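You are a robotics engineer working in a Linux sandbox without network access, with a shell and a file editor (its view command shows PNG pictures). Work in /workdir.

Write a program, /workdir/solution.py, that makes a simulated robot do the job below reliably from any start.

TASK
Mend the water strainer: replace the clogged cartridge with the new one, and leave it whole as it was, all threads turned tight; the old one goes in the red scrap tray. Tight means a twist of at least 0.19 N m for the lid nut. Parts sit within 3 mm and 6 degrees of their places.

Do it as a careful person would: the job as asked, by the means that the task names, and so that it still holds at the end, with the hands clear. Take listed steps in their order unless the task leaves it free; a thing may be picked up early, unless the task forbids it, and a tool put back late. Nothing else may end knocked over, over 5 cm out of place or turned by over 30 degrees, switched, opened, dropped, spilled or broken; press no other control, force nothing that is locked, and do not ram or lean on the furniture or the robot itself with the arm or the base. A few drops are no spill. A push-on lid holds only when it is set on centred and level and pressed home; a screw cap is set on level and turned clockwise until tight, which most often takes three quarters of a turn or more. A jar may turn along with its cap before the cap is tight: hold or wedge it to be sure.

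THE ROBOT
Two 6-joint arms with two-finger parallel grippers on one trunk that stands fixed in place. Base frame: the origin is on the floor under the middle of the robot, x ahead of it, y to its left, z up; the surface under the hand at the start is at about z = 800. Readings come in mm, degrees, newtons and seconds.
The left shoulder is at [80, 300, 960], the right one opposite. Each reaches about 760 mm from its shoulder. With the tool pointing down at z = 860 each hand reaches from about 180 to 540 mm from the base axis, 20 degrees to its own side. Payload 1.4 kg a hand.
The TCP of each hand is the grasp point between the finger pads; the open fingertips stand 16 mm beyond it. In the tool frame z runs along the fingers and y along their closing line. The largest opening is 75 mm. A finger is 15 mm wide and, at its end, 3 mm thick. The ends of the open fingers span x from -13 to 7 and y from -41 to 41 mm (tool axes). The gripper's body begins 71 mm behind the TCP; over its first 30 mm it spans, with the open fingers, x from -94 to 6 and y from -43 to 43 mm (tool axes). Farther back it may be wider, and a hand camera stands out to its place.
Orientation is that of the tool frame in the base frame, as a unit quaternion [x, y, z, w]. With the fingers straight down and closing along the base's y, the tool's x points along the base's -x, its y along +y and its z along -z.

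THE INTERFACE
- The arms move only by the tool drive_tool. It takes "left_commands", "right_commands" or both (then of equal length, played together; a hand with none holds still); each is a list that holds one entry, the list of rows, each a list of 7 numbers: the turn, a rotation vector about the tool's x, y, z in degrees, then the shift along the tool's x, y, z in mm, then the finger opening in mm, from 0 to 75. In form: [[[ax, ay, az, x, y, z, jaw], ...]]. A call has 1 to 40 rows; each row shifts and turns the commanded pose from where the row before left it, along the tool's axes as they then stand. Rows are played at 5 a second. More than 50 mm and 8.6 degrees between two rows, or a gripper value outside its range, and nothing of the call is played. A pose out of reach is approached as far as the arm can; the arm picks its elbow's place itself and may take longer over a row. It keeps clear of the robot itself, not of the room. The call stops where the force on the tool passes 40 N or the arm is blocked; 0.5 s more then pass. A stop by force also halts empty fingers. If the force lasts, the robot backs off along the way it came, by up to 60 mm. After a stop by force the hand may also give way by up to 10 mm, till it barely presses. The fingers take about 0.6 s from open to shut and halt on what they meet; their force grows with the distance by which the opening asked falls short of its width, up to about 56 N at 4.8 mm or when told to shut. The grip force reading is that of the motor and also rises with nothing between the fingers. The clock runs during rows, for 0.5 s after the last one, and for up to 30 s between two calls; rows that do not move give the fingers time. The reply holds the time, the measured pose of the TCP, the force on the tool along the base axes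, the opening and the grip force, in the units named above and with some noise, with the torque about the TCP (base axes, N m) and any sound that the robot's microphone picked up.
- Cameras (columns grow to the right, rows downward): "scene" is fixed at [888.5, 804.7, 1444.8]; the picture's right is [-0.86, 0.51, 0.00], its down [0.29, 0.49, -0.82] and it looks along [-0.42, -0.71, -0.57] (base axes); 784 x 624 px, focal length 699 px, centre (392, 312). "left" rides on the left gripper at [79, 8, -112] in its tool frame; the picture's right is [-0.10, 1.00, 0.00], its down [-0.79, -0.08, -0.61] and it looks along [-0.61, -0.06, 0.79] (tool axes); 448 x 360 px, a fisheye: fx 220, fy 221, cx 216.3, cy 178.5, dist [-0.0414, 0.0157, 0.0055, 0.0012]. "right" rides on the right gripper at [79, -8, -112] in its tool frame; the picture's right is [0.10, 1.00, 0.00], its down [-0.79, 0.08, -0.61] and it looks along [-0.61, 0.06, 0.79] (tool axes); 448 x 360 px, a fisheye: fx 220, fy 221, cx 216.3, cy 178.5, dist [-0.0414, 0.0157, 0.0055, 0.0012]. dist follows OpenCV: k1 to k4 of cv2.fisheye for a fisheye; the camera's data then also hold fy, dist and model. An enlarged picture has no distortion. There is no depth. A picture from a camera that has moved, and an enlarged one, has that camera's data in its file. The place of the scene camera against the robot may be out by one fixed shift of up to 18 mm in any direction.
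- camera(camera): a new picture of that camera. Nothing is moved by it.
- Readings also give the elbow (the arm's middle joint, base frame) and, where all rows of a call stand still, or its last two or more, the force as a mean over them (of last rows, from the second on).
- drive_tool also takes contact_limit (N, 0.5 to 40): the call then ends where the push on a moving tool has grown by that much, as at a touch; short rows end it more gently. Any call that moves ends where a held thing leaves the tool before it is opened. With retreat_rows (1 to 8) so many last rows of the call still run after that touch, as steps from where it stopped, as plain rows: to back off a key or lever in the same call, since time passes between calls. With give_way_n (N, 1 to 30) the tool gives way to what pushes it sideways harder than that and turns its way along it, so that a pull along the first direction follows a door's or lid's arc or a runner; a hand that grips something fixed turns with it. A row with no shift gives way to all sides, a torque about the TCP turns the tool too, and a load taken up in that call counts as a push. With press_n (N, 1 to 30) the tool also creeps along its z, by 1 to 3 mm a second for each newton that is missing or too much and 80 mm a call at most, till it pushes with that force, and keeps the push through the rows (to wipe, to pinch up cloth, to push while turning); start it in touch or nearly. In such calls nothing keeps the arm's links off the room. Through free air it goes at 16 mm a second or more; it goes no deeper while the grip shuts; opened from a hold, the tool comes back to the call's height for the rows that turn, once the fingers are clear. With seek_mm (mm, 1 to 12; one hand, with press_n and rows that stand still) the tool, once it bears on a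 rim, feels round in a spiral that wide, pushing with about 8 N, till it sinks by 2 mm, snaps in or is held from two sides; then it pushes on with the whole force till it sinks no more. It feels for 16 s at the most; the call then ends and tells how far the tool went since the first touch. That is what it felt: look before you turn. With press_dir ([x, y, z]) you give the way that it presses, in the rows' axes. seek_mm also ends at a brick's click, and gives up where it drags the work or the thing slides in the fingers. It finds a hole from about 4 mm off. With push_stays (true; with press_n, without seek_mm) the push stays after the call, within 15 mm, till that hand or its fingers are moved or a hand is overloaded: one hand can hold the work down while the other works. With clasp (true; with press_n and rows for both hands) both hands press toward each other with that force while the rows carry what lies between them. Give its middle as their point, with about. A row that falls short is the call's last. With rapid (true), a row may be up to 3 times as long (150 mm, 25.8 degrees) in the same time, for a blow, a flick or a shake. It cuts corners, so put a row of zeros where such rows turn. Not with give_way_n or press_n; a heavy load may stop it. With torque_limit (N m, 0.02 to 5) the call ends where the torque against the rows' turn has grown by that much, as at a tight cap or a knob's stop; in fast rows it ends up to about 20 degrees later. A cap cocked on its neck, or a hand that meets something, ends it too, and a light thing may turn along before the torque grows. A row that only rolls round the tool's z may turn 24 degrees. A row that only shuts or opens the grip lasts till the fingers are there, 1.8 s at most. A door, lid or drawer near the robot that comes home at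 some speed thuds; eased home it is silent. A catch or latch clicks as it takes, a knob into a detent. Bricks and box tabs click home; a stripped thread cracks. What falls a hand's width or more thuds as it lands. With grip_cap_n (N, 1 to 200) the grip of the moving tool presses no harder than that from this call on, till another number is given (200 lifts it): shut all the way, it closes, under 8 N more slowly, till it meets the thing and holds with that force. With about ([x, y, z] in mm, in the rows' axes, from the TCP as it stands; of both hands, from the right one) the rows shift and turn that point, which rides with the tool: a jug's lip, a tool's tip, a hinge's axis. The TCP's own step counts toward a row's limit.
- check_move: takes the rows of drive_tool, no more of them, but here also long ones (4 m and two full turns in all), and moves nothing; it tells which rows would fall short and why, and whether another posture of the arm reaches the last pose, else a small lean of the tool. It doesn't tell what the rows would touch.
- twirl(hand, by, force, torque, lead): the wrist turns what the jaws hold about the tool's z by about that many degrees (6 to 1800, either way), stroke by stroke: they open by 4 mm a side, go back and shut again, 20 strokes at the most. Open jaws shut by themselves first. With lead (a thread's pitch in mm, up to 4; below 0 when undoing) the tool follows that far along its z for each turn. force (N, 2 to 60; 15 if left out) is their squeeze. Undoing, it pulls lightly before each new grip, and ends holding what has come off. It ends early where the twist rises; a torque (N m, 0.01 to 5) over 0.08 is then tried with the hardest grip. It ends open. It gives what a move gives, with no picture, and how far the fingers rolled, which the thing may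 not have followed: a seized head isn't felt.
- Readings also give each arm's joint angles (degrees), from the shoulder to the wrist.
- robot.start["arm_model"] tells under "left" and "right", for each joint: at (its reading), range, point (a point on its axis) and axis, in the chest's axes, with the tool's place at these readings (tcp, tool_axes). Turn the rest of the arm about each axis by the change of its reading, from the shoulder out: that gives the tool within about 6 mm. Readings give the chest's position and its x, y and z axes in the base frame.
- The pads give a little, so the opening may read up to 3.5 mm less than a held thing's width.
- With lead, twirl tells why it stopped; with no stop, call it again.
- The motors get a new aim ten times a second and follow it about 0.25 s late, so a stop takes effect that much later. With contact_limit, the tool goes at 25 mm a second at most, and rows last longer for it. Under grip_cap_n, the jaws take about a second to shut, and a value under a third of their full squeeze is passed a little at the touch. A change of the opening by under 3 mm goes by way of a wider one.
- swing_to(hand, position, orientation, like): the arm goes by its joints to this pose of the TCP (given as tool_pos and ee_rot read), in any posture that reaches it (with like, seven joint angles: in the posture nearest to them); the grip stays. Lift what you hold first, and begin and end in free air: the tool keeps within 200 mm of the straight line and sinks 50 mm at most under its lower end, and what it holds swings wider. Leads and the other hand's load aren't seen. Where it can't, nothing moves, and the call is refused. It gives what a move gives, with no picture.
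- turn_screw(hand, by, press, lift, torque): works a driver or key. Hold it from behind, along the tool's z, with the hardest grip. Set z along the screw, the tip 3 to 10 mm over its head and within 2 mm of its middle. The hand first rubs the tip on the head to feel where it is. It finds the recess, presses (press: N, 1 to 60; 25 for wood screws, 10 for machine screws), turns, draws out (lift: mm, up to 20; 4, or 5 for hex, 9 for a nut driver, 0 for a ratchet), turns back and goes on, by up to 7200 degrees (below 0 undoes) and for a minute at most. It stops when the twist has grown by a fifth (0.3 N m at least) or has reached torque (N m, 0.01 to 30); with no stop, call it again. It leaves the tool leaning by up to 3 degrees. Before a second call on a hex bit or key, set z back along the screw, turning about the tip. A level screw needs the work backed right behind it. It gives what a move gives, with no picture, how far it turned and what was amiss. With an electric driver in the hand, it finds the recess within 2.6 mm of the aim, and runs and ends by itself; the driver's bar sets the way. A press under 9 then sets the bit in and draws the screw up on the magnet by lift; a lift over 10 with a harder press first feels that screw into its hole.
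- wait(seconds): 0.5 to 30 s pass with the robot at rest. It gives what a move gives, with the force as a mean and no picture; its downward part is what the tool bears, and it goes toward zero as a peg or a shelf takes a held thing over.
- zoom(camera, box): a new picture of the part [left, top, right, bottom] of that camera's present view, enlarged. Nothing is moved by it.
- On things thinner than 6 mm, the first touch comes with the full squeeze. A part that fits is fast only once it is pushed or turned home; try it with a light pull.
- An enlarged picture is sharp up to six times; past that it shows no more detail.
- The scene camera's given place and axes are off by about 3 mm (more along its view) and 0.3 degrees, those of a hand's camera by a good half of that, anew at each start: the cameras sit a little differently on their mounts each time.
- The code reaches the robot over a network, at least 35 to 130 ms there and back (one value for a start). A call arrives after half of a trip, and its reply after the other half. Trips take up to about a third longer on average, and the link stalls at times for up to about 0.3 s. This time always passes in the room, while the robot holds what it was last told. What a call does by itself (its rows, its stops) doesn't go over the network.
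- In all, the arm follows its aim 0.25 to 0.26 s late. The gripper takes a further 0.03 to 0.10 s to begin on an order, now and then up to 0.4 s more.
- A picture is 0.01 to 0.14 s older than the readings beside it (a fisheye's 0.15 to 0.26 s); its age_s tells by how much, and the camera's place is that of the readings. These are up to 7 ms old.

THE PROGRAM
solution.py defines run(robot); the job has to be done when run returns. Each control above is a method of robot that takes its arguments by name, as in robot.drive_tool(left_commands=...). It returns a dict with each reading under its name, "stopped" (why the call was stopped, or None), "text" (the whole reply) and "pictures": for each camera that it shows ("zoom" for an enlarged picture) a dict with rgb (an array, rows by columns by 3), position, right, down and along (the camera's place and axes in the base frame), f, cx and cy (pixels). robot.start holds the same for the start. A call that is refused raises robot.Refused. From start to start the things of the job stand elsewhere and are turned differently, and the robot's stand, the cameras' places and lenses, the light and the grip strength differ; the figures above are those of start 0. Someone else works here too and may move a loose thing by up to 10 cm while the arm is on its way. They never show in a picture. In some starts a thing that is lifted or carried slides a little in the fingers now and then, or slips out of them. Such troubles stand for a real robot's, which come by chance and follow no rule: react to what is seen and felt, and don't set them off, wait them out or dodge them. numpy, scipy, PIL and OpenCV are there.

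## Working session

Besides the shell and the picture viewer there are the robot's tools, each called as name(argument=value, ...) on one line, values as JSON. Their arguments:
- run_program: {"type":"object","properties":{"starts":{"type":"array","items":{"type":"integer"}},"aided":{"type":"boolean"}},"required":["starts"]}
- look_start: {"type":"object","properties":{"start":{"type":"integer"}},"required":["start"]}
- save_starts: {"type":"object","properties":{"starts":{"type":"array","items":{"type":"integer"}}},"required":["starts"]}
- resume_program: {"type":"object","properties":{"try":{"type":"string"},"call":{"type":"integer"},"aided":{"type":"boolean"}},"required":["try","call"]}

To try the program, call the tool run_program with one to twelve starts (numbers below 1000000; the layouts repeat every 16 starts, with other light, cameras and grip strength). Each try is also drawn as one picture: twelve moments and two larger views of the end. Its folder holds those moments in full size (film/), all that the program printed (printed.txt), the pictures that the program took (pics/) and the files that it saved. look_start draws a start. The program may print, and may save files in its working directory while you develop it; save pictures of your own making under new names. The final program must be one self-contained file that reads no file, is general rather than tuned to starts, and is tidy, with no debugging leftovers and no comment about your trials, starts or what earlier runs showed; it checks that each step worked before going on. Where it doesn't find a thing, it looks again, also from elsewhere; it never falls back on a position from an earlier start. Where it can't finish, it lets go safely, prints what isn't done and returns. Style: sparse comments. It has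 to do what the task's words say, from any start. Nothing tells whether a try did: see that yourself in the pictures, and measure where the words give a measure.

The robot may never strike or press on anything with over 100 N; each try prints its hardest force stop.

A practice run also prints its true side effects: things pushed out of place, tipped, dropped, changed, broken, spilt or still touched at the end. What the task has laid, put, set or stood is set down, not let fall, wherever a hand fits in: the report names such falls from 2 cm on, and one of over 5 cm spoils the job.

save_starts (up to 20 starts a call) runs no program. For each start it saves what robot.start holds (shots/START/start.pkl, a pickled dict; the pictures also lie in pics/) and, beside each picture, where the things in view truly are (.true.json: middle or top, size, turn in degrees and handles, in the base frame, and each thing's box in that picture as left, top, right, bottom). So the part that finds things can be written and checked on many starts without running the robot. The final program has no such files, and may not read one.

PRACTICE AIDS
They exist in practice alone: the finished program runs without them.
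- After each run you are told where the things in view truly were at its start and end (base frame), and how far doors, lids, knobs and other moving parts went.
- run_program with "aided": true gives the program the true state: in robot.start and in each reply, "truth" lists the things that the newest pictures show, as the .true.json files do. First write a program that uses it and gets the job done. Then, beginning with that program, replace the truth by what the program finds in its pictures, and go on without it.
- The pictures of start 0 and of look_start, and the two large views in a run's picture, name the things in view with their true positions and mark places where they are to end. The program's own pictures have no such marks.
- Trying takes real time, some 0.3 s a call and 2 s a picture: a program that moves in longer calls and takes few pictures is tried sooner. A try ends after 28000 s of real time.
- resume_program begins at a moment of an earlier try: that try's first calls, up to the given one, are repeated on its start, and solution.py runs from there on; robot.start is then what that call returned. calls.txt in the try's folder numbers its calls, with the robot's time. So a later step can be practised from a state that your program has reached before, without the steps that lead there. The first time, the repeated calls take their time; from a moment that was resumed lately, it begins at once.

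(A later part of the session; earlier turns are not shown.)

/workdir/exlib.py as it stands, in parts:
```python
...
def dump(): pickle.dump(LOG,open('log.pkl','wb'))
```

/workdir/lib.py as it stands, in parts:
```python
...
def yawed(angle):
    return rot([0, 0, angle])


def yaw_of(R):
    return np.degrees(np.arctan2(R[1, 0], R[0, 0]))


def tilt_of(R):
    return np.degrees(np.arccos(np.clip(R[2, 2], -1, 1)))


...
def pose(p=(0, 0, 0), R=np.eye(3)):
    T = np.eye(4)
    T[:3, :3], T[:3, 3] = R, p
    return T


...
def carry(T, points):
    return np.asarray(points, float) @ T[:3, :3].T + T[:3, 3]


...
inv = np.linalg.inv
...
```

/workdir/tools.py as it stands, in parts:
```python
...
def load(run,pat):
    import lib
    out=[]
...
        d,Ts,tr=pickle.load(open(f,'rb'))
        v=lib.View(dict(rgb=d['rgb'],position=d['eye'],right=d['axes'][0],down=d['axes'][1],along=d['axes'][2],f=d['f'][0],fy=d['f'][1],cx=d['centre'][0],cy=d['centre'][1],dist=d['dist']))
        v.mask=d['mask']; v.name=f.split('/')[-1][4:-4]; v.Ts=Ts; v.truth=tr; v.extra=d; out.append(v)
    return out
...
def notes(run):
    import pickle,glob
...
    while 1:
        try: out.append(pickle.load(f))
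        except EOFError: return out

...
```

View /workdir/v/a.png

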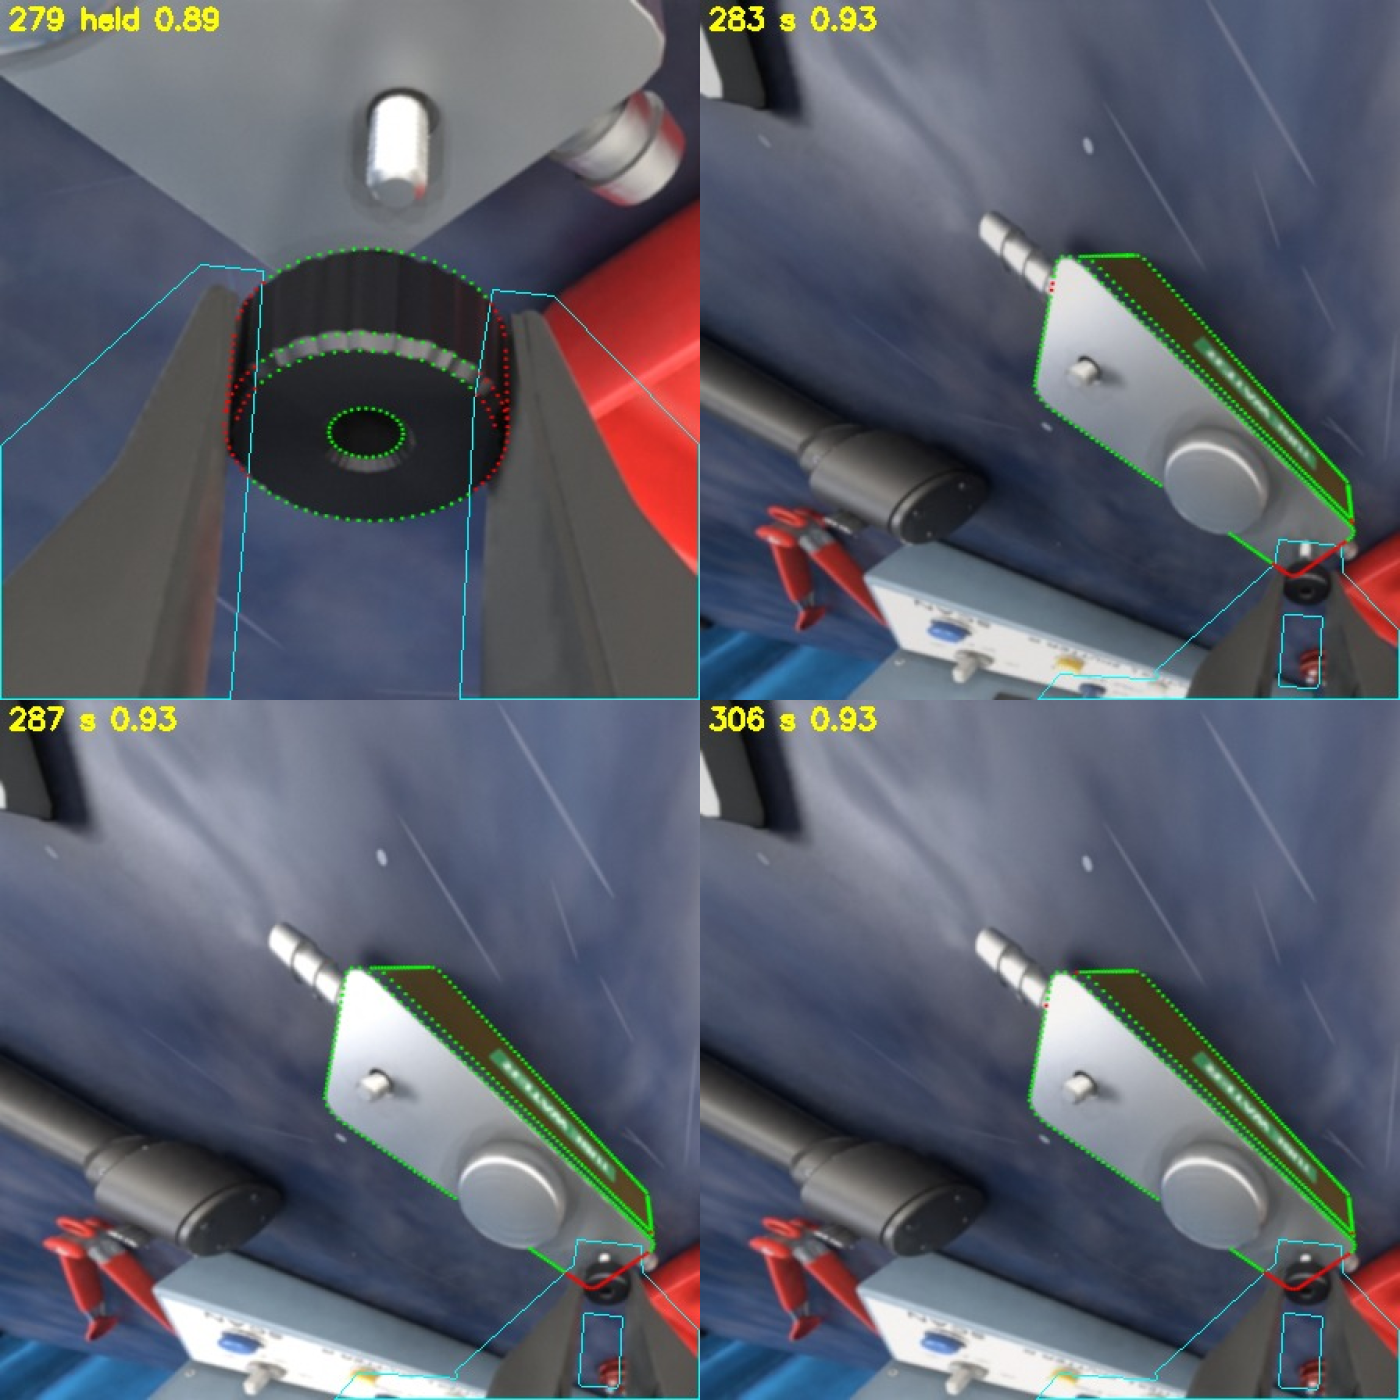

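```bash
cd /workdir && cat tools.py && cat > t21.py <<'E'
import re,glob,pickle,sys,numpy as np
np.set_printoptions(linewidth=200,suppress=True,precision=1)
for d in sorted(glob.glob('runs/01[67]_*')):
    step='';n=0
    for l in open(d+'/out.txt'):
        if '=====' in l: step=l.split('=====')[1].strip();n=0
        m=re.match(r'\[(\d+)\|\d+\] dipped (\S+) \[(.*?)\]',l)
        if m and 'nut' in step:
            n+=1
            if n>3: continue
            c=int(m[1]);est=np.array(m[3].split(),float)
            f=glob.glob(d+'/dbg/*_%d_s.pkl'%c)
            if not f: continue
            v,fits,T=pickle.load(open(f[0],'rb'))
            if 'strainer body' not in T: continue
            b=T['strainer body'];y=np.radians(b['yaw']);c0=np.array(b['centre'],float)
            studs=[c0[:2]+s*56*np.array([np.cos(y),np.sin(y)]) for s in(1,-1)]
            nut=max(T['nuts'],key=lambda o:o['centre'][2]) if T['nuts'] else None
            if nut is None: continue
            p=np.array(nut['centre'],float);s=min(studs,key=lambda s:np.linalg.norm(s-p[:2]))
            true=np.r_[p[:2]-s,p[2]-808]
            ray=np.r_[s,861]-v['eye'];h=ray[:2]/np.linalg.norm(ray[:2])
            e=est-true
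            print(d[5:],step[13:19],n,'h',m[2],'err along %.1f side %.1f z %.1f'%(e[:2]@h,np.cross(np.r_[h,0],np.r_[e[:2],0])[2],e[2]),'true',true,'slope %.2f'%(np.linalg.norm(ray[:2])/-ray[2]))
E
python3 t21.py
```

```text
import json,pickle,numpy as np,cv2
def truth(i):
    d={}
    for c in ['scene','left','right']:
        for o in json.load(open(f'/workdir/shots/{i}/pics/000_{c}.true.json'))['things']:
            d[json.dumps({a:b for a,b in o.items() if a!='box'})]=o
    return list(d.values())
def start(i): return pickle.load(open(f'/workdir/shots/{i}/start.pkl','rb'))
def save(p,rgb): cv2.imwrite(p,np.ascontiguousarray(rgb[...,::-1]))
def tile(ims,n):
    h=max(i.shape[0] for i in ims);w=max(i.shape[1] for i in ims)
    r=(len(ims)+n-1)//n
    o=np.zeros((r*h,n*w,3),np.uint8)
    for k,i in enumerate(ims):
        if i.ndim==2:i=np.dstack([i]*3)
        o[k//n*h:k//n*h+i.shape[0],k%n*w:k%n*w+i.shape[1]]=i
    return o
import glob
def load(run,pat):
    import lib
    out=[]
    for f in sorted(sum([glob.glob(rundir(run)+'/dbg/'+p+'.pkl') for p in pat.split(',')],[])):
        d,Ts,tr=pickle.load(open(f,'rb'))
        v=lib.View(dict(rgb=d['rgb'],position=d['eye'],right=d['axes'][0],down=d['axes'][1],along=d['axes'][2],f=d['f'][0],fy=d['f'][1],cx=d['centre'][0],cy=d['centre'][1],dist=d['dist']))
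        v.mask=d['mask']; v.name=f.split('/')[-1][4:-4]; v.Ts=Ts; v.truth=tr; v.extra=d; out.append(v)
    return out
def rect(v,T,r,px=400,grid=1):
    import lib
    g=(np.mgrid[0:px,0:px].transpose(1,2,0)[...,::-1]+.5)/px*2*r-r
    u=(v.project(lib.carry(T,np.dstack([g,np.zeros((px,px))])))-.5).astype(np.float32)
    im=cv2.remap(v.rgb,u[...,0],u[...,1],cv2.INTER_CUBIC)
    for k in np.arange(-int(r/grid),int(r/grid)+1)*grid:
        c=int((k+r)/2/r*px); L=8 if round(k/grid)%5==0 else 3
        cv2.line(im,(c,px//2-L),(c,px//2+L),(0,255,255),1); cv2.line(im,(px//2-L,c),(px//2+L,c),(0,255,255),1)
    return im
def draw(v,*fits,tag=''):
    im=v.rgb.copy()
    for f in fits:
        for u,h in zip(f.u,f.hits):
            if np.abs(u).max()<3000: cv2.circle(im,(int(u[0]*16-8),int(u[1]*16-8)),9,(0,255,0) if h>.4 else (255,0,0),-1,cv2.LINE_AA,4)
    cv2.putText(im,tag+' '+' '.join('%.2f'%f.score for f in fits),(5,18),0,.6,(255,255,0),2)
    return im
def notes(run):
    import pickle,glob
    f=open(rundir(run)+'/notes.pkl','rb'); out=[]
    while 1:
        try: out.append(pickle.load(f))
        except EOFError: return out

def rundir(run):
    if run.startswith('/'): return run
    return sorted(glob.glob('/workdir/runs/'+run.rstrip('/')+'*'),key=len)[0]
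016_start1 second 1 h -2.6 err along 2.3 side 0.1 z -2.6 true [-1.9 -2.  61. ] slope 0.93
016_start1 second 2 h -3.0 err along 2.4 side 0.1 z -3.0 true [-1.9 -1.  61. ] slope 0.93
016_start1 second 3 h -8.4 err along 2.4 side -0.3 z -2.4 true [ 0.1  0.  55. ] slope 0.95
016_start1 first  1 h -8.0 err along 0.8 side 0.3 z -1.0 true [-0.1 -0.  54. ] slope 0.98
016_start10 second 1 h -6.9 err along 1.1 side 0.1 z 0.1 true [ 0.4  0.4 54. ] slope 0.86
016_start10 first  1 h -6.0 err along 0.1 side -0.4 z 1.0 true [ 0.6  0.6 54. ] slope 0.86
016_start2 second 1 h -6.5 err along -0.0 side -0.1 z 0.5 true [ 0.9  0.1 54. ] slope 0.95
016_start2 first  1 h -7.6 err along 0.2 side -0.9 z -0.6 true [ 0.1  0.9 54. ] slope 0.83
016_start4 second 1 h -7.1 err along -0.4 side -1.2 z -0.1 true [ 0.2  0.7 54. ] slope 0.83
016_start4 first  1 h -7.9 err along 0.1 side 0.1 z -0.9 true [ 0.8  0.3 54. ] slope 0.79
016_start5 second 1 h -8.2 err along 1.3 side 1.6 z -1.2 true [-0.6 -0.6 54. ] slope 0.91
016_start5 first  1 h -6.9 err along -0.4 side 0.7 z 0.1 true [-0.4 -0.4 54. ] slope 0.89
016_start8 second 1 h -6.0 err along -0.6 side 1.7 z 1.0 true [-0.6 -0.8 54. ] slope 0.91
016_start8 first  1 h -7.4 err along 1.0 side -0.8 z -0.4 true [-0.4 -0.2 54. ] slope 0.91
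017_start11 second 1 h -5.7 err along 0.5 side 0.2 z -0.7 true [ 0.2  0.  56. ] slope 0.96
017_start11 first  1 h -0.5 err along -0.6 side -0.4 z 0.5 true [ 15.8 -14.   60. ] slope 1.00
017_start11 first  2 h 1.8 err along 1.2 side -0.0 z 0.8 true [13.8 -9.  62. ] slope 0.97
017_start11 first  3 h 14.0 err along 4.7 side 0.4 z 1.0 true [ 80.8 -60.   74. ] slope 0.56
017_start13 second 1 h -5.2 err along 1.6 side 0.3 z -0.2 true [ 0.   0.5 56. ] slope 0.89
017_start13 first  1 h -0.2 err along 2.0 side 0.3 z -0.2 true [-2.   1.5 61. ] slope 0.83
017_start13 first  2 h -0.5 err along 1.9 side -0.4 z -0.5 true [-2.   2.5 61. ] slope 0.83
017_start13 first  3 h -5.2 err along 1.5 side -0.0 z -0.2 true [ 0.   0.5 56. ] slope 0.85
017_start14 second 1 h -6.4 err along 0.7 side -0.8 z -1.4 true [-0.4  0.4 56. ] slope 0.94
017_start14 first  1 h -7.1 err along -0.7 side -0.1 z -0.1 true [ 0.4  0.6 54. ] slope 0.94
017_start15 second 1 h -6.5 err along -0.9 side 0.6 z 0.5 true [ 0.7 -0.8 54. ] slope 0.75
017_start15 first  1 h -7.6 err along -0.4 side 0.5 z -0.6 true [ 0.3 -0.2 54. ] slope 0.75
017_start16 second 1 h -1.3 err along 2.2 side -0.7 z -1.3 true [-2.4 -0.6 61. ] slope 0.80
017_start16 second 2 h -1.8 err along 3.3 side -0.6 z -1.8 true [-3.4 -1.6 61. ] slope 0.80
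017_start16 second 3 h -2.2 err along 3.3 side -0.9 z -2.2 true [-1.4 -1.6 61. ] slope 0.79
017_start17 second 1 h -6.6 err along 1.4 side 0.3 z 0.4 true [ 0.1  0.  54. ] slope 0.97
017_start17 first  1 h -8.4 err along 1.6 side -0.3 z -1.4 true [-1.1 -0.  54. ] slope 0.91
017_start21 second 1 h -7.4 err along 1.3 side 0.8 z -0.4 true [-0.6 -0.6 54. ] slope 0.95
017_start21 first  1 h -6.0 err along -0.6 side 0.2 z 1.0 true [ 0.6 -0.4 54. ] slope 0.85
017_start23 second 1 h -6.4 err along -0.8 side 0.2 z 0.6 true [ 0.2  0.4 54. ] slope 0.67
017_start23 first  1 h -5.8 err along 0.9 side -0.4 z -0.8 true [-0.2  0.6 56. ] slope 0.95
017_start3 second 1 h -1.3 err along 2.2 side -1.4 z -1.3 true [-3.  0. 61.] slope 0.94
017_start3 second 2 h -1.9 err along 2.9 side -1.1 z -1.9 true [-3. -1. 61.] slope 0.94
017_start3 second 3 h -2.0 err along 3.3 side -0.6 z -2.0 true [-2. -1. 61.] slope 0.93
017_start6 second 1 h -6.3 err along 0.3 side 0.0 z 0.7 true [-0.2  0.1 54. ] slope 0.98
017_start6 first  1 h -6.5 err along 0.7 side 0.8 z 0.5 true [-0.8 -0.1 54. ] slope 0.99
017_start9 second 1 h -7.7 err along 0.7 side -0.1 z -0.7 true [-0.  -0.1 54. ] slope 0.84
017_start9 first  1 h -0.9 err along 2.1 side 0.1 z -0.9 true [-4.  -1.9 61. ] slope 0.84
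017_start9 first  2 h -1.3 err along 2.2 side 0.8 z -1.3 true [-2.  -3.9 61. ] slope 0.84
017_start9 first  3 h -1.8 err along 2.6 side 1.1 z -1.8 true [-2.  -2.9 61. ] slope 0.83
```

```bash
cd /workdir && ls runs/017_start3 && ls runs/017_start3/pics | sed -n '1,8p;300,308p' && head -c 700 runs/017_start3/pics/$(ls runs/017_start3/pics | grep json | sed -n 100p) && sed -n '278,284p' runs/017_start3/calls.txt | cut -c1-200; du -sh runs; df -h /workdir | tail -1
```

```text
calls.txt
dbg
film
film.png
notes.pkl
out.txt
pics
printed.txt
solution.py
000_left.json
000_left.png
000_right.json
000_right.png
000_scene.json
000_scene.png
005_right.json
005_right.png
366_zoom.png
368_zoom.json
368_zoom.png
370_zoom.json
370_zoom.png
374_zoom.json
374_zoom.png
376_zoom.json
376_zoom.png
{"position": [432.5, -257.2, 1002.5], "right": [-0.2646, 0.963, -0.0508], "down": [0.6492, 0.217, 0.729], "along": [0.713, 0.16, -0.6826], "f": 806.7, "cx": 209.5, "cy": 504.7, "age_s": 0.182}278 501.5 s zoom
279 502.2 s zoom
280 504.3 s drive_tool
281 504.4 s zoom
282 506.6 s drive_tool
283 506.8 s zoom
284 509.5 s drive_tool
6.9G	runs
/dev/vda        252G  8.6G   73G  11% /
```

```bash
cd /workdir && cat src/a_geom.py src/b_vision.py src/c_arm.py > lib.py && cat > t22.py <<'E'
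import re,glob,pickle,sys,numpy as np
from tools import *
from lib import *
np.set_printoptions(linewidth=200,suppress=True,precision=3)
a=load('017_start3','*_279_held,*_281_s,*_283_s')
for v in a: print(v.name,v.eye,v.axes[2],v.centre,v.f,v.rgb.shape)
# dataset
D=[]
for d in sorted(glob.glob('runs/01[67]_*')):
    step='';n=0;held=None
    for l in open(d+'/out.txt'):
        if '=====' in l: step=l.split('=====')[1].strip();n=0
        m=re.match(r'\[(\d+)\|\d+\] +held a nut',l)
        if m: held=int(m[1])
        m=re.match(r'\[(\d+)\|\d+\] +servo',l)
        if m: servo=int(m[1])
        m=re.match(r'\[(\d+)\|\d+\] dipped (\S+) \[(.*?)\]',l)
        if m and 'nut' in step:
            n+=1
            if n>1 or 'start11' in d and 'first' in step: continue
            D.append((d[5:],step[13:19],held,servo,int(m[1])))
pickle.dump(D,open('v/D.pkl','wb'));print(len(D))
E
python3 t22.py
```

```text
279_held [374.978 -68.589 988.069] [ 0.588  0.526 -0.615] [230.5 329.5] [1067. 1067.] (448, 448, 3)
281_s [374.356 -65.863 978.989] [ 0.59   0.52  -0.618] [383.9 383.9] [179.1 179.1] (448, 448, 3)
283_s [374.572 -64.471 977.981] [ 0.589  0.524 -0.615] [387.1 387.1] [180.6 180.6] (448, 448, 3)
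31
```

```bash
cd /workdir && cat > t23.py <<'E'
import pickle,numpy as np
from tools import *
import lib
from lib import *
np.set_printoptions(linewidth=200,suppress=True,precision=1)
D=pickle.load(open('v/D.pkl','rb'))
def cam(v): return pose(v.eye,v.axes.T)
for run,step,h,s,d in D:
    vh=load(run,'*_%d_held'%h)[0];vd=load(run,'*_%d_s'%d)[-1]
    N=inv(cam(vh))@vh.Ts[0]
    T=vd.truth;b=T['strainer body'];y=np.radians(b['yaw']);c0=np.array(b['centre'],float)
    nut=max(T['nuts'],key=lambda o:o['centre'][2]);p=np.array(nut['centre'],float)
    studs=[c0[:2]+k*56*np.array([np.cos(y),np.sin(y)]) for k in(1,-1)];st=min(studs,key=lambda s:np.linalg.norm(s-p[:2]))
    true=np.r_[p[:2]-st,p[2]-808]
    L=cam(vd)@N;S=vd.Ts[0]
    loc=carry(inv(S),L[:3,3]);sx=np.sign(loc[0])*56
    est=yawed(yaw_of(S))@(loc-[sx,0,0])
    ray=L[:3,3]-vd.eye;dist=np.linalg.norm(ray);ray/=dist
    e=est-true
    # ray in strainer axes
    r=S[:3,:3].T@ray
    print(run,step,'depth err %.1f'%(e@ray),'rest',e-(e@ray)*ray,'nutcam',N[:3,3],'ray',r*10,'sx',sx,'f %.0f'%vd.f[0],'tilt %.1f'%tilt_of(S))
E
python3 t23.py
```

```text
016_start1 second depth err 0.7 rest [0.5 0.1 0.3] nutcam [  0.  -18.4 156.4] ray [-2.   6.1 -7.7] sx -56.0 f 178 tilt 1.3
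016_start1 first  depth err 0.8 rest [-0.1  0.3  0. ] nutcam [ -0.1 -20.2 155.4] ray [-0.3  6.3 -7.8] sx 56.0 f 262 tilt 0.5
016_start10 second depth err -0.8 rest [ 0.5 -0.9  0.6] nutcam [  0.1 -20.4 156.2] ray [ 0.9  6.2 -7.8] sx -56.0 f 290 tilt 0.7
016_start10 first  depth err -1.7 rest [ 0.4 -0.9  0.7] nutcam [ -0.1 -21.5 156.3] ray [ 2.6  5.7 -7.8] sx 56.0 f 180 tilt 0.6
016_start2 second depth err 0.1 rest [ 0.2 -0.   0.1] nutcam [  1.2 -20.7 155.4] ray [ 0.3  6.3 -7.8] sx -56.0 f 275 tilt 0.6
016_start2 first  depth err 0.6 rest [ 0.7 -1.  -0.1] nutcam [  1.  -21.8 155.9] ray [-5.8  1.7 -8. ] sx 56.0 f 482 tilt 0.4
016_start4 second depth err 0.6 rest [ 0.6 -1.  -0.1] nutcam [  0.6 -24.9 151.7] ray [-4.1  4.3 -8. ] sx -56.0 f 181 tilt 0.6
016_start4 first  depth err 0.8 rest [-0.2 -0.5 -0.3] nutcam [  0.6 -26.2 152.7] ray [-3.   4.8 -8.2] sx 56.0 f 370 tilt 0.2
016_start5 second depth err 0.9 rest [0.9 1.4 0.1] nutcam [ -0.8 -22.3 155.5] ray [ 1.2  5.9 -7.9] sx -56.0 f 295 tilt 0.4
016_start5 first  depth err -1.3 rest [ 0.1  0.2 -0. ] nutcam [ -0.5 -19.5 152.9] ray [ 3.   5.4 -7.9] sx 56.0 f 180 tilt 0.2
016_start8 second depth err -1.8 rest [1.1 0.8 0.3] nutcam [  1.4 -19.8 155.7] ray [ 4.9  3.9 -7.8] sx -56.0 f 453 tilt 0.5
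016_start8 first  depth err 0.7 rest [ 0.8 -0.2  0.4] nutcam [  0.1 -16.4 154.6] ray [-2.3  5.9 -7.7] sx 56.0 f 328 tilt 0.5
017_start11 second depth err 1.5 rest [ 0.4 -0.4  0.5] nutcam [  0.2 -19.6 153.9] ray [ 6.5  0.9 -7.6] sx -56.0 f 507 tilt 0.4
017_start13 second depth err 0.9 rest [ 0.8 -0.1  0.7] nutcam [  1.1 -18.7 151.3] ray [-0.6  6.6 -7.5] sx -56.0 f 259 tilt 0.3
017_start13 first  depth err 0.1 rest [ 1.1 -0.3  0.9] nutcam [  1.1 -20.8 154.1] ray [ 1.3  6.2 -7.7] sx 56.0 f 174 tilt 0.9
017_start14 second depth err 2.1 rest [ 0.1 -0.2 -0.1] nutcam [ -1.4 -18.2 153.6] ray [-5.7  2.5 -7.8] sx -56.0 f 250 tilt 1.2
017_start14 first  depth err -0.7 rest [-0.1 -0.  -0.1] nutcam [ -1.5 -20.3 155.8] ray [-5.5  3.  -7.8] sx 56.0 f 463 tilt 0.3
017_start15 second depth err -1.6 rest [0.4 0.7 0. ] nutcam [ -1.  -21.1 155.4] ray [ 4.9  3.8 -7.9] sx -56.0 f 444 tilt 0.2
017_start15 first  depth err -0.9 rest [0.2 0.1 0.1] nutcam [ -0.6 -21.5 157.7] ray [ 5.7  2.6 -7.8] sx 56.0 f 247 tilt 0.7
017_start16 second depth err 3.2 rest [0.7 0.6 0.7] nutcam [  0.5 -23.6 154.9] ray [-3.1  5.2 -8. ] sx -56.0 f 180 tilt 0.6
017_start17 second depth err 0.5 rest [0.4 0.4 0.5] nutcam [ -0.4 -19.5 153.2] ray [-1.8  6.  -7.8] sx -56.0 f 178 tilt 0.4
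017_start17 first  depth err 1.0 rest [0.6 0.1 0.4] nutcam [ -0.3 -20.3 151.6] ray [-0.1  5.9 -8.1] sx 56.0 f 268 tilt 0.7
017_start21 second depth err 0.4 rest [0.9 1.  0.3] nutcam [  0.2 -20.8 156.2] ray [ 1.3  6.2 -7.8] sx -56.0 f 296 tilt 0.1
017_start21 first  depth err -2.2 rest [0.3 0.3 0. ] nutcam [  0.5 -19.1 154.5] ray [ 3.   5.2 -8. ] sx 56.0 f 180 tilt 0.7
017_start23 second depth err -1.6 rest [ 0.1  0.3 -0. ] nutcam [ -0.7 -19.8 154.7] ray [ 5.2  3.5 -7.8] sx -56.0 f 454 tilt 0.4
017_start23 first  depth err -1.2 rest [0.6 0.1 0.4] nutcam [  0.5 -20.6 155.2] ray [-1.9  6.  -7.8] sx 56.0 f 316 tilt 1.0
017_start3 second depth err 2.9 rest [ 1.2 -0.1  0.8] nutcam [  1.  -18.8 153.2] ray [-4.7  5.  -7.3] sx -56.0 f 181 tilt 0.6
017_start6 second depth err -2.7 rest [ 0.6 -0.8  0.7] nutcam [ -0.3 -19.3 156.2] ray [ 1.7  6.1 -7.7] sx -56.0 f 312 tilt 1.0
017_start6 first  depth err -0.6 rest [1.3 0.3 0.6] nutcam [ -0.2 -20.  155.8] ray [ 3.4  5.6 -7.6] sx 56.0 f 180 tilt 0.5
017_start9 second depth err 0.4 rest [0.5 0.4 0.5] nutcam [ -0.5 -22.5 156. ] ray [ 0.1  6.  -8. ] sx -56.0 f 261 tilt 0.4
017_start9 first  depth err 1.1 rest [0.8 0.7 0.8] nutcam [ -0.3 -20.1 154.5] ray [ 1.9  5.7 -8. ] sx 56.0 f 176 tilt 0.4
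```

```bash
cd /workdir && awk -F'[][|]' '$2>=425 && $2<=475' runs/017_start11/out.txt | cut -c1-170 | grep -v "stroke" | head -70
```

```text
[428|689]    sight 0.92 [-0.6 -1.7  0.2 -0.7  0.5  0.3] [ 0.5 -0.8  0.9] [392.4  49.7 -47.7]
[428|689]    seated a nut 0.55 [-0.7 -0.4  2.   0.1 -0.3  0. ] 0
[428|689] ===== screw on the first nut
[428|689] choose left 10 17.1 4
[431|694]    examine a nut 0.68 [-1.3  0.7  0.6  0.  -0.1  0. ] [449.6 141.4 800.6]
[433|696]    examine a nut 0.61 [-0.6  0.1  0.5 -0.1 -0.   0. ] [448.9 141.5 800.5]
[435|699]    examine a nut 0.72 [ 0.3 -0.1  0.1 -0.1  0.1  0. ] [449.2 141.4 800.1]
[435|699]    settle [ 5.  -5.6  1.6]
[436|701]    nudge [-15.3 -13.7   0. ] [ -2.5  -4.3  17.  -20.4  -8.1  -0.6] [16.5  7.8  8.4] [ -0.5 -11.6  -9.6]
[437|701]    examine a nut 0.72 [-0.1 -0.3 -0.3 -0.1  0.1  0. ] [449.2 141.2 799.7]
[437|701]    settle [ 6.2 -4.7  5.8]
[439|705]    nudge [-11.3  -8.4   0. ] [ -0.4   0.    3.9 -25.2 -10.9  -0.4] [16.5  7.8  8.4] [ -0.5 -10.7  -9.6]
[440|705]    examine a nut 0.71 [ 0.9  0.9  0.  -0.   0.1  0. ] [450.1 142.1 800. ]
[440|705]    settle [-2.4  2.7 -0.8]
[441|707]    nudge [9.1 8.1 0. ] [-0.2 -0.1  0.5 -0.1  7.1  1. ] [16.5  8.2  8.4] [ -0.5 -10.7  -9.6]
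[442|707]    examine a nut 0.70 [-0.5 -0.8  0.3 -0.1  0.1  0. ] [449.5 141.3 800.3]
[442|707]    settle [-3.3  0.4 -0.4]
[443|709]    nudge [ 9.  -5.4  0. ] [-0.8 -0.5 -0.2  0.1 -8.4 -0.7] [16.5  8.2  8.4] [-0.5 -9.5 -9.6]
[444|709]    examine a nut 0.70 [0.2 1.1 0.3 0.  0.  0. ] [449.8 142.3 800.3]
[444|709]    settle [-2.7  2.5 -0.7]
[445|711]    nudge [9.5 7.2 0. ] [-0.7  0.8 -0.6  1.   5.5 -0.4] [16.5  8.9  8.4] [-0.5 -9.5 -9.6]
[446|711]    examine a nut 0.70 [ 0.1 -1.1  0.3 -0.1  0.   0. ] [449.9 141.2 800.3]
[446|711]    settle [-3.1  0.2 -0.7]
[449|714]    examine a nut 0.70 [-1.4  0.1 -0.5 -0.   0.2  0. ] [448.5 141.3 799.5]
[449|714]    settle [-2.2 -3.8 -3.1]
[450|716]    nudge [  3.3 -17.    0. ] [ -2.8  -1.5  22.1  -0.3 -15.5  -0.8] [16.5  8.9  8.4] [ -0.5 -10.1  -9.6]
[451|716]    examine a nut 0.70 [ 1.1  0.2  0.  -0.1  0.   0. ] [449.6 141.5 800. ]
[451|716]    settle [12.3 -4.8  5.5]
[453|720]    nudge [-16.6   0.    0. ] [ -0.2  -0.1   0.2 -26.    0.9   0.6] [16.5  8.9  8.4] [ -0.5 -10.1  -9.6]
[454|720]    examine a nut 0.70 [-0.1  0.4  0.2 -0.1 -0.   0. ] [449.5 141.9 800.2]
[454|720]    settle [-3.9  1.7 -5. ]
[458|727]    nudge [19.6 -2.5  0. ] [-0.2 -1.1 -0.8 12.3 -2.3 -0.8] [16.5  8.9  8.4] [ -0.5 -10.2  -9.6]
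[458|727] TROUBLE Trouble('the fingers do not get round the part') settle_on:1161 < fetch:1202 < screw_on:1420 < <lambda>:887
[464|734] seek 0.83 [395.1  47.2 799.5] -47.7 0.3 ner body [402, 49, 830] y-47 t0
[464|734] choose left 10 16.2 4
[465|740]    SLOW 12 6.3 [21.8 32.7 80.7 54.2 89.4  2.5]
[466|740]    examine a nut 0.68 [ 0.4 -0.2  0.6 -0.  -0.1  0. ] [449.8 141.6 800.6]
[468|743]    examine a nut 0.62 [-0.8  0.3  0.4 -0.   0.   0. ] [449.1 141.9 800.4]
[470|745]    examine a nut 0.74 [ 0.4 -0.   0.1 -0.1  0.1  0. ] [449.5 141.9 800.1]
[470|745]    settle [ 7.2 -3.7  4.9]
[473|750]    nudge [-19.8  -5.6   0. ] [ -0.5   0.1   1.5 -26.4  -5.4  -0.2] [16.5  6.5  6. ] [-0.5 -9.5 -8. ]
[474|750]    examine a nut 0.69 [-0.  -0.  -0.  -0.1  0.   0. ] [449.5 141.8 800. ]
[474|750]    settle [-2.   0.3 -5.1]
```

```bash
cd /workdir && awk -F'[][|]' '$2>=540 && $2<=770' runs/017_start11/out.txt | cut -c1-170 | grep -v "sight" | head -90
```

```text
[540|839]    SLOW 12 5.8 [21.4 33.3 79.1 55.3 89.1  2.3]
[541|839]    examine a nut 0.69 [-0.9 -0.4  0.2  0.1 -0.1  0. ] [449.  141.8 800.2]
[543|842]    examine a nut 0.61 [ 0.2 -0.2  0.7  0.  -0.1  0. ] [449.2 141.7 800.7]
[545|844]    examine a nut 0.71 [ 0.  -0.6 -0.  -0.1  0.1  0. ] [449.2 141.  800. ]
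[545|844]    settle [ 0.3 -4.5 -1.7]
[546|846]    nudge [ -4.4 -16.1   0. ] [ -1.7  -0.9  18.7 -11.8  -9.9  -0.6] [16.5  5.1  4.5] [ -0.5 -12.5  -6. ]
[547|846]    examine a nut 0.72 [ 0.2  0.6 -0.2 -0.   0.1  0. ] [449.4 141.6 799.8]
[547|846]    settle [ 7.3 -4.3  5.7]
[549|850]    nudge [-12.7  -4.7   0. ] [ -0.1  -0.5   1.4 -20.5  -8.8  -0.2] [16.5  5.1  4.5] [ -0.5 -10.8  -6. ]
[550|850]    examine a nut 0.71 [ 0.5  0.1  0.3 -0.   0.   0. ] [449.9 141.7 800.3]
[550|850]    settle [-1.6  2.2 -1.5]
[551|852]    nudge [7.  7.6 0. ] [-0.   0.2 -1.1  1.5  8.2 -0. ] [16.5  4.9  4.5] [ -0.5 -10.8  -6. ]
[552|852]    examine a nut 0.71 [-0.6 -0.6  0.2 -0.1  0.1  0. ] [449.3 141.1 800.2]
[552|852]    settle [-2.8  0.1 -1.6]
[553|854]    nudge [ 6.3 -5.8  0. ] [-0.5  0.5 -0.1  0.2 -8.4  0.6] [16.5  4.9  4.5] [-0.5 -9.8 -6. ]
[554|854]    examine a nut 0.71 [ 0.5  0.8  0.4 -0.  -0.   0. ] [449.8 141.9 800.4]
[554|854]    settle [-1.9  2.2 -1.5]
[555|856]    nudge [6.  7.1 0. ] [-0.2 -0.9  0.9 -0.4  3.5 -0.7] [16.5  6.3  4.5] [-0.5 -9.8 -6. ]
[556|856]    examine a nut 0.70 [-0.  -0.6  0.2 -0.   0.1  0. ] [449.8 141.4 800.2]
[556|856]    settle [-2.1  1.3 -1.8]
[557|858] grasp a nut 23.3 [ 3.4 -2.   0.9]
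[563|865]    held a nut 0.75 [ 0.5 -1.3 -0.8 -0.8 -0.5  0. ] tilt 0.4 23.3 1
[565|868]    servo 4.0 [11.5 -6.7]
[566|870]    nudge [-28.2   5.1   0. ] [  0.6 -11.3  36.6 -38.1   2.3   1.2] [16.5  7.4  4.5] [-0.5 -9.8 -6. ]
[567|870]    servo -4.1 [ 8.4 -5.5]
[569|872]    servo 15.4 [ 5.4 -3.8]
[574|880]    servo 10.2 [-7.5  6. ]
[575|883]    nudge [22.5  0.   0. ] [ 0.3 -2.   0.3  6.4 -0.6 -0.7] [16.5  7.4  4.5] [-0.5 -9.8 -6. ]
[576|883]    servo 10.2 [-5.5  4.9]
[577|885]    nudge [15.7  2.1  0. ] [ 0.1 -3.4  0.1  0.2  5.   0.3] [16.5  6.3  4.5] [-0.5 -9.8 -6. ]
[578|885]    servo 12.9 [-6.4  3.5]
[579|887]    nudge [15.5 -6.2  0. ] [ 0.1  1.6 -3.3  3.  -6.6  0.2] [16.5  6.3  4.5] [-0.5 -9.6 -6. ]
[580|887]    servo 13.3 [-4.8  5.1]
[585|896]    servo 10.9 [-15.7  13.5]
[586|898]    nudge [46.8  5.3  0. ] [-0.1 -0.8 -2.3 29.1  6.6 -0.2] [16.5  5.7  4.5] [-0.5 -9.6 -6. ]
[587|898]    servo 9.6 [-7.3  4.9]
[588|900]    nudge [18.9 -4.7  0. ] [-0.9 -0.5  0.2  0.2 -3.9 -0.2] [16.5  5.7  4.5] [-0.5 -9.9 -6. ]
[589|900]    servo 9.8 [-7.  5.]
[590|902]    nudge [18.5 -0.9  0. ] [ 1.  -0.4 -0.1  0.2 -0.9  0.1] [16.5  5.7  4.5] [ -0.5 -10.   -6. ]
[591|902]    servo 10.0 [-6.4  5.5]
[592|904]    nudge [18.3  4.   0. ] [ 0.3 -1.   1.   0.3  4.9  0.5] [16.5  5.4  4.5] [ -0.5 -10.   -6. ]
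[593|904]    servo 10.5 [-7.1  4.2]
[594|906]    nudge [17.5 -5.9  0. ] [ 0.4 -0.  -0.5  4.5 -6.1  0.8] [16.5  5.4  4.5] [-0.5 -9.9 -6. ]
[598|913] dipped -0.5 [ 15.1 -14.   60.5] [-2.6  2.2 -0.2] lid nut [456, -6, 868] y-66 t6 | lid nut [364, 90, 858] y-130 t0 | lid nut [456, -6, 868] y-66 t6
[601|916]    held a nut 0.77 [ 0.8 -1.2 -0.4 -0.6 -0.1  0. ] tilt 0.9 23.3 1
[603|918]    servo 8.8 [ 7.5 -4.6]
[604|920]    nudge [-18.7   2.9   0. ] [  0.7  -4.5  35.  -27.8   0.5   1. ] [16.5  7.9  4.5] [-0.5 -9.9 -6. ]
[605|920]    servo -4.0 [ 8.3 -4.9]
[607|923]    servo 15.3 [ 4.5 -2.6]
[612|931]    servo 13.6 [-11.4   9.7]
[617|940]    servo 14.5 [-24.   19.8]
[622|948]    servo 12.3 [-32.9  27.1]
[623|950]    nudge [95.7  3.4  0. ] [-0.9 -0.5 -2.9 78.7  4.6 -0.9] [16.5  7.4  4.5] [-0.5 -9.9 -6. ]
[624|950]    servo 6.7 [-7.3  4.9]
[625|952]    nudge [18.9 -4.6  0. ] [-0.1 -0.1 -0.5  4.5 -6.4 -0.1] [16.5  7.4  4.5] [-0.5 -9.1 -6. ]
[626|952]    servo 6.5 [-4.3  5.7]
[627|954]    nudge [14.8  8.2  0. ] [ 0.3 -1.  -0.   4.2  8.8  0.3] [16.5  7.1  4.5] [-0.5 -9.1 -6. ]
[628|954]    servo 6.0 [-4.   2.3]
[629|956]    nudge [ 9.9 -4.7  0. ] [ 0.1 -2.6  0.7 -1.3 -2.4  0.5] [16.5  7.1  4.5] [ -0.5 -10.1  -6. ]
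[630|956]    servo 8.7 [-4.2  2.7]
[631|958]    nudge [12.  -1.8  0. ] [-0.1  1.2 -2.5  2.3 -0.4 -0.1] [16.5  7.1  4.5] [ -0.5 -12.6  -6. ]
[632|958]    servo 9.1 [-4.2  2.8]
[633|960]    nudge [10.8 -1.   0. ] [-0.1 -1.8  2.9  1.3 -7.1 -0.1] [16.5  7.1  4.5] [ -0.5 -10.2  -6. ]
[634|960]    servo 8.9 [-1.2  3.9]
[635|962]    nudge [7.2 9.8 0. ] [ 0.1  0.9 -2.1  0.1 10.2 -0.5] [16.5  6.9  4.5] [ -0.5 -10.2  -6. ]
[639|969] dipped 1.8 [14.7 -9.8 62.8] [-3.1  2.2 -0.5] lid nut [454, -1, 870] y-66 t5 | lid nut [364, 90, 858] y-130 t0 | lid nut [454, -1, 870] y-66 t5
[642|971]    held a nut 0.80 [ 0.2 -0.2 -0.9 -0.6 -0.2 -0. ] tilt 0.8 23.3 1
[644|973]    servo 4.1 [10. -7.]
[645|975]    nudge [-26.1   1.8   0. ] [  0.1 -12.7  31.2 -34.4  -0.3  -0.2] [16.5  9.4  4.5] [ -0.5 -10.2  -6. ]
[646|975]    servo -0.2 [ 6.7 -4.6]
[648|977]    servo 13.7 [ 5.2 -3.7]
[653|986]    servo 12.2 [-7.9  6.1]
[654|988]    nudge [23.3  0.   0. ] [ 0.3 -2.   0.1  8.1  0.2 -0.5] [16.5  9.4  4.5] [ -0.5 -10.2  -6. ]
[655|988]    servo 12.0 [-5.2  4.3]
[656|990]    nudge [14.5  0.9  0. ] [-0.7 -0.4  0.7 -0.2  3.5 -0.2] [16.5  8.4  4.5] [ -0.5 -10.2  -6. ]
[657|990]    servo 11.7 [-5.9  2.7]
[658|991]    nudge [13.7 -7.3  0. ] [ 0.2 -0.2 -1.5  0.6 -9.4  0.4] [16.5  8.4  4.5] [-0.5 -9.3 -6. ]
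[659|991]    servo 12.3 [-3.7  5.6]
[660|993]    nudge [13.5  9.2  0. ] [-0.4 -1.7  2.1  0.4  8.3 -0.3] [16.5  8.8  4.5] [-0.5 -9.3 -6. ]
[661|993]    servo 12.9 [-4.9  2.7]
[662|995]    nudge [11.8 -5.5  0. ] [ 0.5  0.5 -1.4  1.1 -6.1  0.4] [16.5  8.8  4.5] [-0.5 -9.  -6. ]
[663|995]    servo 13.1 [-3.6  4.2]
[668|1004]    servo 15.4 [-18.4  15.6]
[673|1013]    servo 18.7 [-35.4  28.7]
[678|1023]    servo 15.9 [-51.   40.2]
[686|1041] dipped 14.0 [ 84.3 -63.2  75. ] [ 0.  -0.7  1.4] lid nut [521, -52, 882] y-68 t23 | lid nut [364, 90, 858] y-130 t0 | lid nut [521, -52, 882] y-68 t23
[689|1046]    held a nut 0.83 [ 0.3 -0.1 -0.4 -0.3 -0.  -0. ] tilt 0.8 23.3 1
[691|1048]    servo 5.1 [ 1.6 -7.9]
[692|1050]    nudge [-13.1 -18.6   0. ] [ -1.2 -17.8  43.  -40.   -3.7  -1.5] [16.5  8.8  4.5] [ -0.5 -13.5  -6. ]
[693|1050]    servo -0.4 [ 0.3 -6.7]
```

```bash
cd /workdir && cat t17.py; cat > t24.py <<'E'
import sys,numpy as np
from tools import *
np.set_printoptions(linewidth=200,suppress=True,precision=1)
N=notes(sys.argv[1]);k=int(sys.argv[2])
for n in N[::k]:
    print(n['call'],n['side'][0],n['q'],'up',n['up'],'dn',n['down'],n['who'][-2:])
E
python3 t24.py 017_start11 12 | head -50
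```

```text
import sys,numpy as np
from tools import notes
np.set_printoptions(linewidth=220,suppress=True,precision=2)
a,b=int(sys.argv[2]),int(sys.argv[3])
for n in notes(sys.argv[1]):
    if a<=n['call']<=b: print(n['call'],n['who'][-2:],'q',n['q'][1:4],'dq',n['q']-n['q0'],'aim-q',(n['aims'][-1]-n['q'])[:4],'F',n['force'],'up',n['up'][1:3].round(1),'dn',n['down'][1:3].round(1))
1 r [ -8.6 -18.9 113.2  75.   88.7  -7.8] up [0.3 1.1 1.1 0.8 0.6 0.7] dn [-0.3 -1.1 -1.1 -0.8 -0.6 -0.7] ['move', 'drive']
26 l [38.5 49.4 50.3 68.1 89.8  2. ] up [0.4 1.1 1.  0.7 0.7 0.7] dn [-0.3 -1.  -1.1 -0.8 -0.6 -0.7] ['swivel', 'drive']
43 l [ 39.5  49.   57.3  71.6  79.  -91.4] up [0.4 1.1 0.9 0.8 0.7 0.7] dn [-0.3 -1.  -1.1 -0.9 -0.6 -0.7] ['swivel', 'drive']
60 l [ 39.5  48.7  57.8  71.3  79.  -91.3] up [0.3 1.1 0.9 1.  0.8 0.7] dn [-0.3 -1.  -1.1 -0.9 -0.7 -0.7] ['shut_on', 'rest']
75 l [ 39.3  48.   58.6  70.2  78.4 -91.5] up [0.3 1.1 0.9 1.2 0.8 0.7] dn [-0.3 -1.  -1.1 -0.9 -0.8 -0.8] ['swivel', 'drive']
94 l [ 37.2  21.2  97.   59.6  78.7 -90.3] up [0.2 1.1 0.3 1.2 0.7 0.6] dn [-0.4 -0.9 -1.1 -0.4 -0.7 -0.7] ['swivel', 'drive']
110 l [ 33.2  22.1 101.3  53.8  99.6  95.3] up [0.2 1.3 0.1 1.4 0.7 0.6] dn [-0.4 -0.9 -1.1 -0.3 -0.8 -0.9] ['regrip', 'rest']
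125 l [ 33.1  21.8 101.8  53.2  99.7  95.4] up [0.1 1.3 0.1 1.5 0.7 0.6] dn [-0.4 -0.9 -1.1 -0.3 -0.8 -0.9] ['regrip', 'rest']
141 l [ 24.1   2.4 119.2  47.3  82.1  -1.4] up [0.1 1.3 0.2 1.6 0.7 0.6] dn [-0.4 -0.9 -1.1 -0.3 -0.8 -1. ] ['move', 'drive']
161 l [35.  32.7 85.3 54.3 99.2 80.3] up [0.2 1.8 0.2 1.6 1.  0.6] dn [-0.4 -0.7 -1.8 -0.5 -0.8 -1. ] ['settle_on', 'nudge']
182 l [36.9 33.2 86.1 48.5 89.8  2.8] up [-0.   2.1 -0.2  1.8  0.9  0.6] dn [-0.5 -0.9 -2.3  0.3 -0.7 -1. ] ['dip', 'drive']
199 l [ 11.6  10.1 109.3  48.2  92.7   9.3] up [ 0.2  2.  -0.2  2.2  0.7  0.7] dn [-0.3 -0.7 -2.6 -0.3 -0.7 -1. ] ['set_down', 'rest']
219 l [37.1 15.9 97.8 38.1 88.8  2.8] up [0.2 1.9 0.2 1.6 0.7 0.7] dn [-0.3 -0.7 -1.9 -0.  -0.7 -0.9] ['move', 'drive']
241 l [ 36.8  17.7 103.3  31.2  89.3   2.5] up [0.1 2.  0.  1.6 0.6 0.7] dn [-0.3 -0.5 -1.9  0.2 -0.9 -0.9] ['move', 'drive']
261 l [ 35.8  31.5  82.2  61.4 100.5  81.2] up [0.1 1.8 0.2 1.6 0.8 0.5] dn [-0.2 -0.5 -2.3 -0.  -0.9 -0.9] ['move', 'drive']
284 l [ 35.7  30.   84.1  58.3 100.3  80.5] up [0.1 1.8 0.2 1.6 0.7 1.1] dn [-0.2 -0.5 -1.9 -1.6 -1.4 -0.9] ['insert', 'nudge']
304 l [ 36.2  28.3  85.   56.4 100.3  79.9] up [0.1 1.8 0.2 1.6 0.7 1.1] dn [-0.2 -0.5 -1.9 -1.  -1.3 -0.9] ['insert', 'nudge']
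325 l [ 36.4  28.6  85.4  59.7 101.8  80.4] up [0.1 1.8 0.2 1.5 0.6 0.8] dn [-0.2 -0.5 -1.9 -0.3 -1.  -1. ] ['move', 'drive']
347 l [ 35.5  20.7 100.4  44.8  89.8   2.6] up [0.1 1.8 0.2 1.6 0.8 0.8] dn [-0.3 -0.3 -1.9 -0.  -1.  -0.9] ['insert', 'nudge']
368 l [ 33.5  20.7 103.4  53.5  99.8  96.4] up [0.1 1.9 0.2 1.8 0.8 0.7] dn [-0.4 -0.3 -2.1  0.2 -0.9 -1. ] ['dip', 'drive']
384 l [ 37.4  20.4 103.9  50.5  78.9 -89.6] up [0.1 1.9 0.2 1.6 0.8 0.7] dn [-0.4 -0.3 -1.9 -0.  -0.9 -1. ] ['regrip', 'rest']
401 l [ 33.3  19.7 104.5  50.4  99.6  96. ] up [0.1 1.9 0.2 1.6 0.8 0.7] dn [-0.4 -0.3 -1.9 -0.  -0.9 -1. ] ['shut_on', 'rest']
416 l [ 33.1  19.4 104.9  50.   99.9  96. ] up [0.1 1.9 0.2 2.  0.8 0.7] dn [-0.3 -0.3 -1.9 -0.  -0.9 -1. ] ['shut_on', 'rest']
429 l [ 36.1  15.4 104.4  46.   85.4 -25.7] up [0.1 1.9 0.2 2.  0.8 0.7] dn [-0.3 -0.3 -1.9  0.1 -0.9 -1. ] ['move', 'drive']
450 l [21.6 37.6 90.9 39.4 88.4  3. ] up [0.1 2.1 0.2 1.6 0.9 0.8] dn [-0.1 -0.3 -2.1  0.2 -0.9 -1. ] ['settle_on', 'nudge']
469 l [21.9 38.4 89.5 39.9 89.4  2.8] up [-0.2  2.4  0.   1.7  0.6  0.6] dn [-0.1 -0.1 -2.1  0.2 -0.9 -0.8] ['move', 'drive']
487 l [21.7 38.  88.5 39.6 89.8  2.8] up [-0.2  1.9  0.2  1.6  0.6  0.6] dn [-0.1 -0.3 -1.9 -0.  -0.8 -0.8] ['move', 'drive']
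506 l [21.8 38.2 88.2 40.3 89.9  3. ] up [0.  2.4 0.  1.9 0.6 0.6] dn [-0.1 -0.3 -2.1  0.2 -0.8 -0.8] ['move', 'drive']
525 l [21.4 38.  90.2 38.8 88.8  2.9] up [0.  2.1 0.2 1.6 0.6 0.6] dn [-0.1 -0.3 -1.9  0.2 -0.9 -0.8] ['settle_on', 'nudge']
544 l [21.9 38.2 88.3 40.3 89.9  3. ] up [-0.   2.4  0.   1.7  0.5  0.5] dn [ 0.1 -0.1 -2.1  0.2 -1.  -0.6] ['move', 'drive']
566 l [37.8 43.6 65.3 56.5 88.8  1.9] up [0.  2.6 0.2 1.9 0.6 0.5] dn [ 0.1 -0.3 -2.6 -0.  -1.  -0.6] ['insert', 'nudge']
584 l [38.  41.6 66.3 48.9 88.7  2. ] up [0.  1.9 0.2 1.6 0.6 0.5] dn [ 0.1 -0.3 -1.9 -0.  -1.  -0.6] ['dip', 'drive']
606 l [38.1 42.  63.6 57.3 89.2  2.1] up [0.  1.9 0.2 1.6 0.8 0.5] dn [ 0.1 -0.3 -1.9 -0.  -1.  -0.6] ['dip', 'drive']
621 l [38.2 42.9 64.7 45.7 89.2  2. ] up [0.  1.9 0.2 1.6 0.8 0.5] dn [ 0.1 -0.3 -1.9 -0.  -1.  -0.6] ['dip', 'drive']
643 l [38.  46.3 58.6 62.8 89.7  1.9] up [0.  2.1 0.2 1.9 0.7 0.5] dn [ 0.1 -0.3 -2.1 -0.  -1.  -0.6] ['move', 'drive']
664 l [38.  42.5 63.4 54.1 89.3  2. ] up [0.  1.9 0.2 1.6 0.9 0.5] dn [ 0.1 -0.3 -1.9 -0.  -0.9 -0.6] ['dip', 'drive']
679 l [37.8 43.7 63.5 40.9 89.4  2. ] up [0.  1.9 0.2 1.6 0.9 0.5] dn [ 0.1 -0.3 -1.9 -0.  -0.9 -0.6] ['dip', 'drive']
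697 l [37.7 41.2 64.5 52.1 90.1  1.4] up [0.  1.9 0.2 1.6 0.9 0.5] dn [ 0.1 -0.3 -1.9 -0.  -1.4 -0.6] ['dip', 'drive']
716 l [37.7 42.5 64.7 53.6 88.5  1. ] up [0.  1.9 0.2 1.6 0.8 0.5] dn [ 0.1 -0.3 -1.9 -0.  -1.1 -0.6] ['insert', 'nudge']
736 l [37.7 41.  64.6 50.9 89.5  1.9] up [0.  1.9 0.2 1.6 0.7 0.5] dn [ 0.1 -0.3 -1.9 -0.  -1.1 -0.6] ['dip', 'drive']
752 l [37.5 44.1 64.5 30.3 89.6  1.2] up [0.  1.9 0.2 1.6 0.7 0.5] dn [ 0.1 -0.3 -1.9 -0.  -1.1 -0.6] ['dip', 'drive']
779 l [49.  41.6 70.3 61.1 89.7  1.8] up [ 0.1  3.1 -0.5  2.4  0.5  0.6] dn [-0.1  0.2 -2.8 -0.1 -1.2 -0.5] ['set_down', 'rest']
798 l [49.  41.6 82.  39.9 90.1  1.7] up [0.1 1.9 0.2 1.6 0.5 0.6] dn [-0.1 -0.3 -1.9 -0.  -1.1 -0.5] ['settle_on', 'nudge']
820 l [38.2 43.6 63.4 60.5 89.9  1.5] up [0.2 3.1 0.  2.4 0.4 0.7] dn [-0.1 -0.1 -3.1 -0.  -1.1 -0.4] ['move', 'drive']
836 l [48.6 35.2 74.6 62.5 89.8  1.5] up [ 0.1  3.8 -0.5  2.9  0.4  0.7] dn [-0.1 -0.1 -3.5 -0.  -1.1 -0.4] ['move', 'drive']
```

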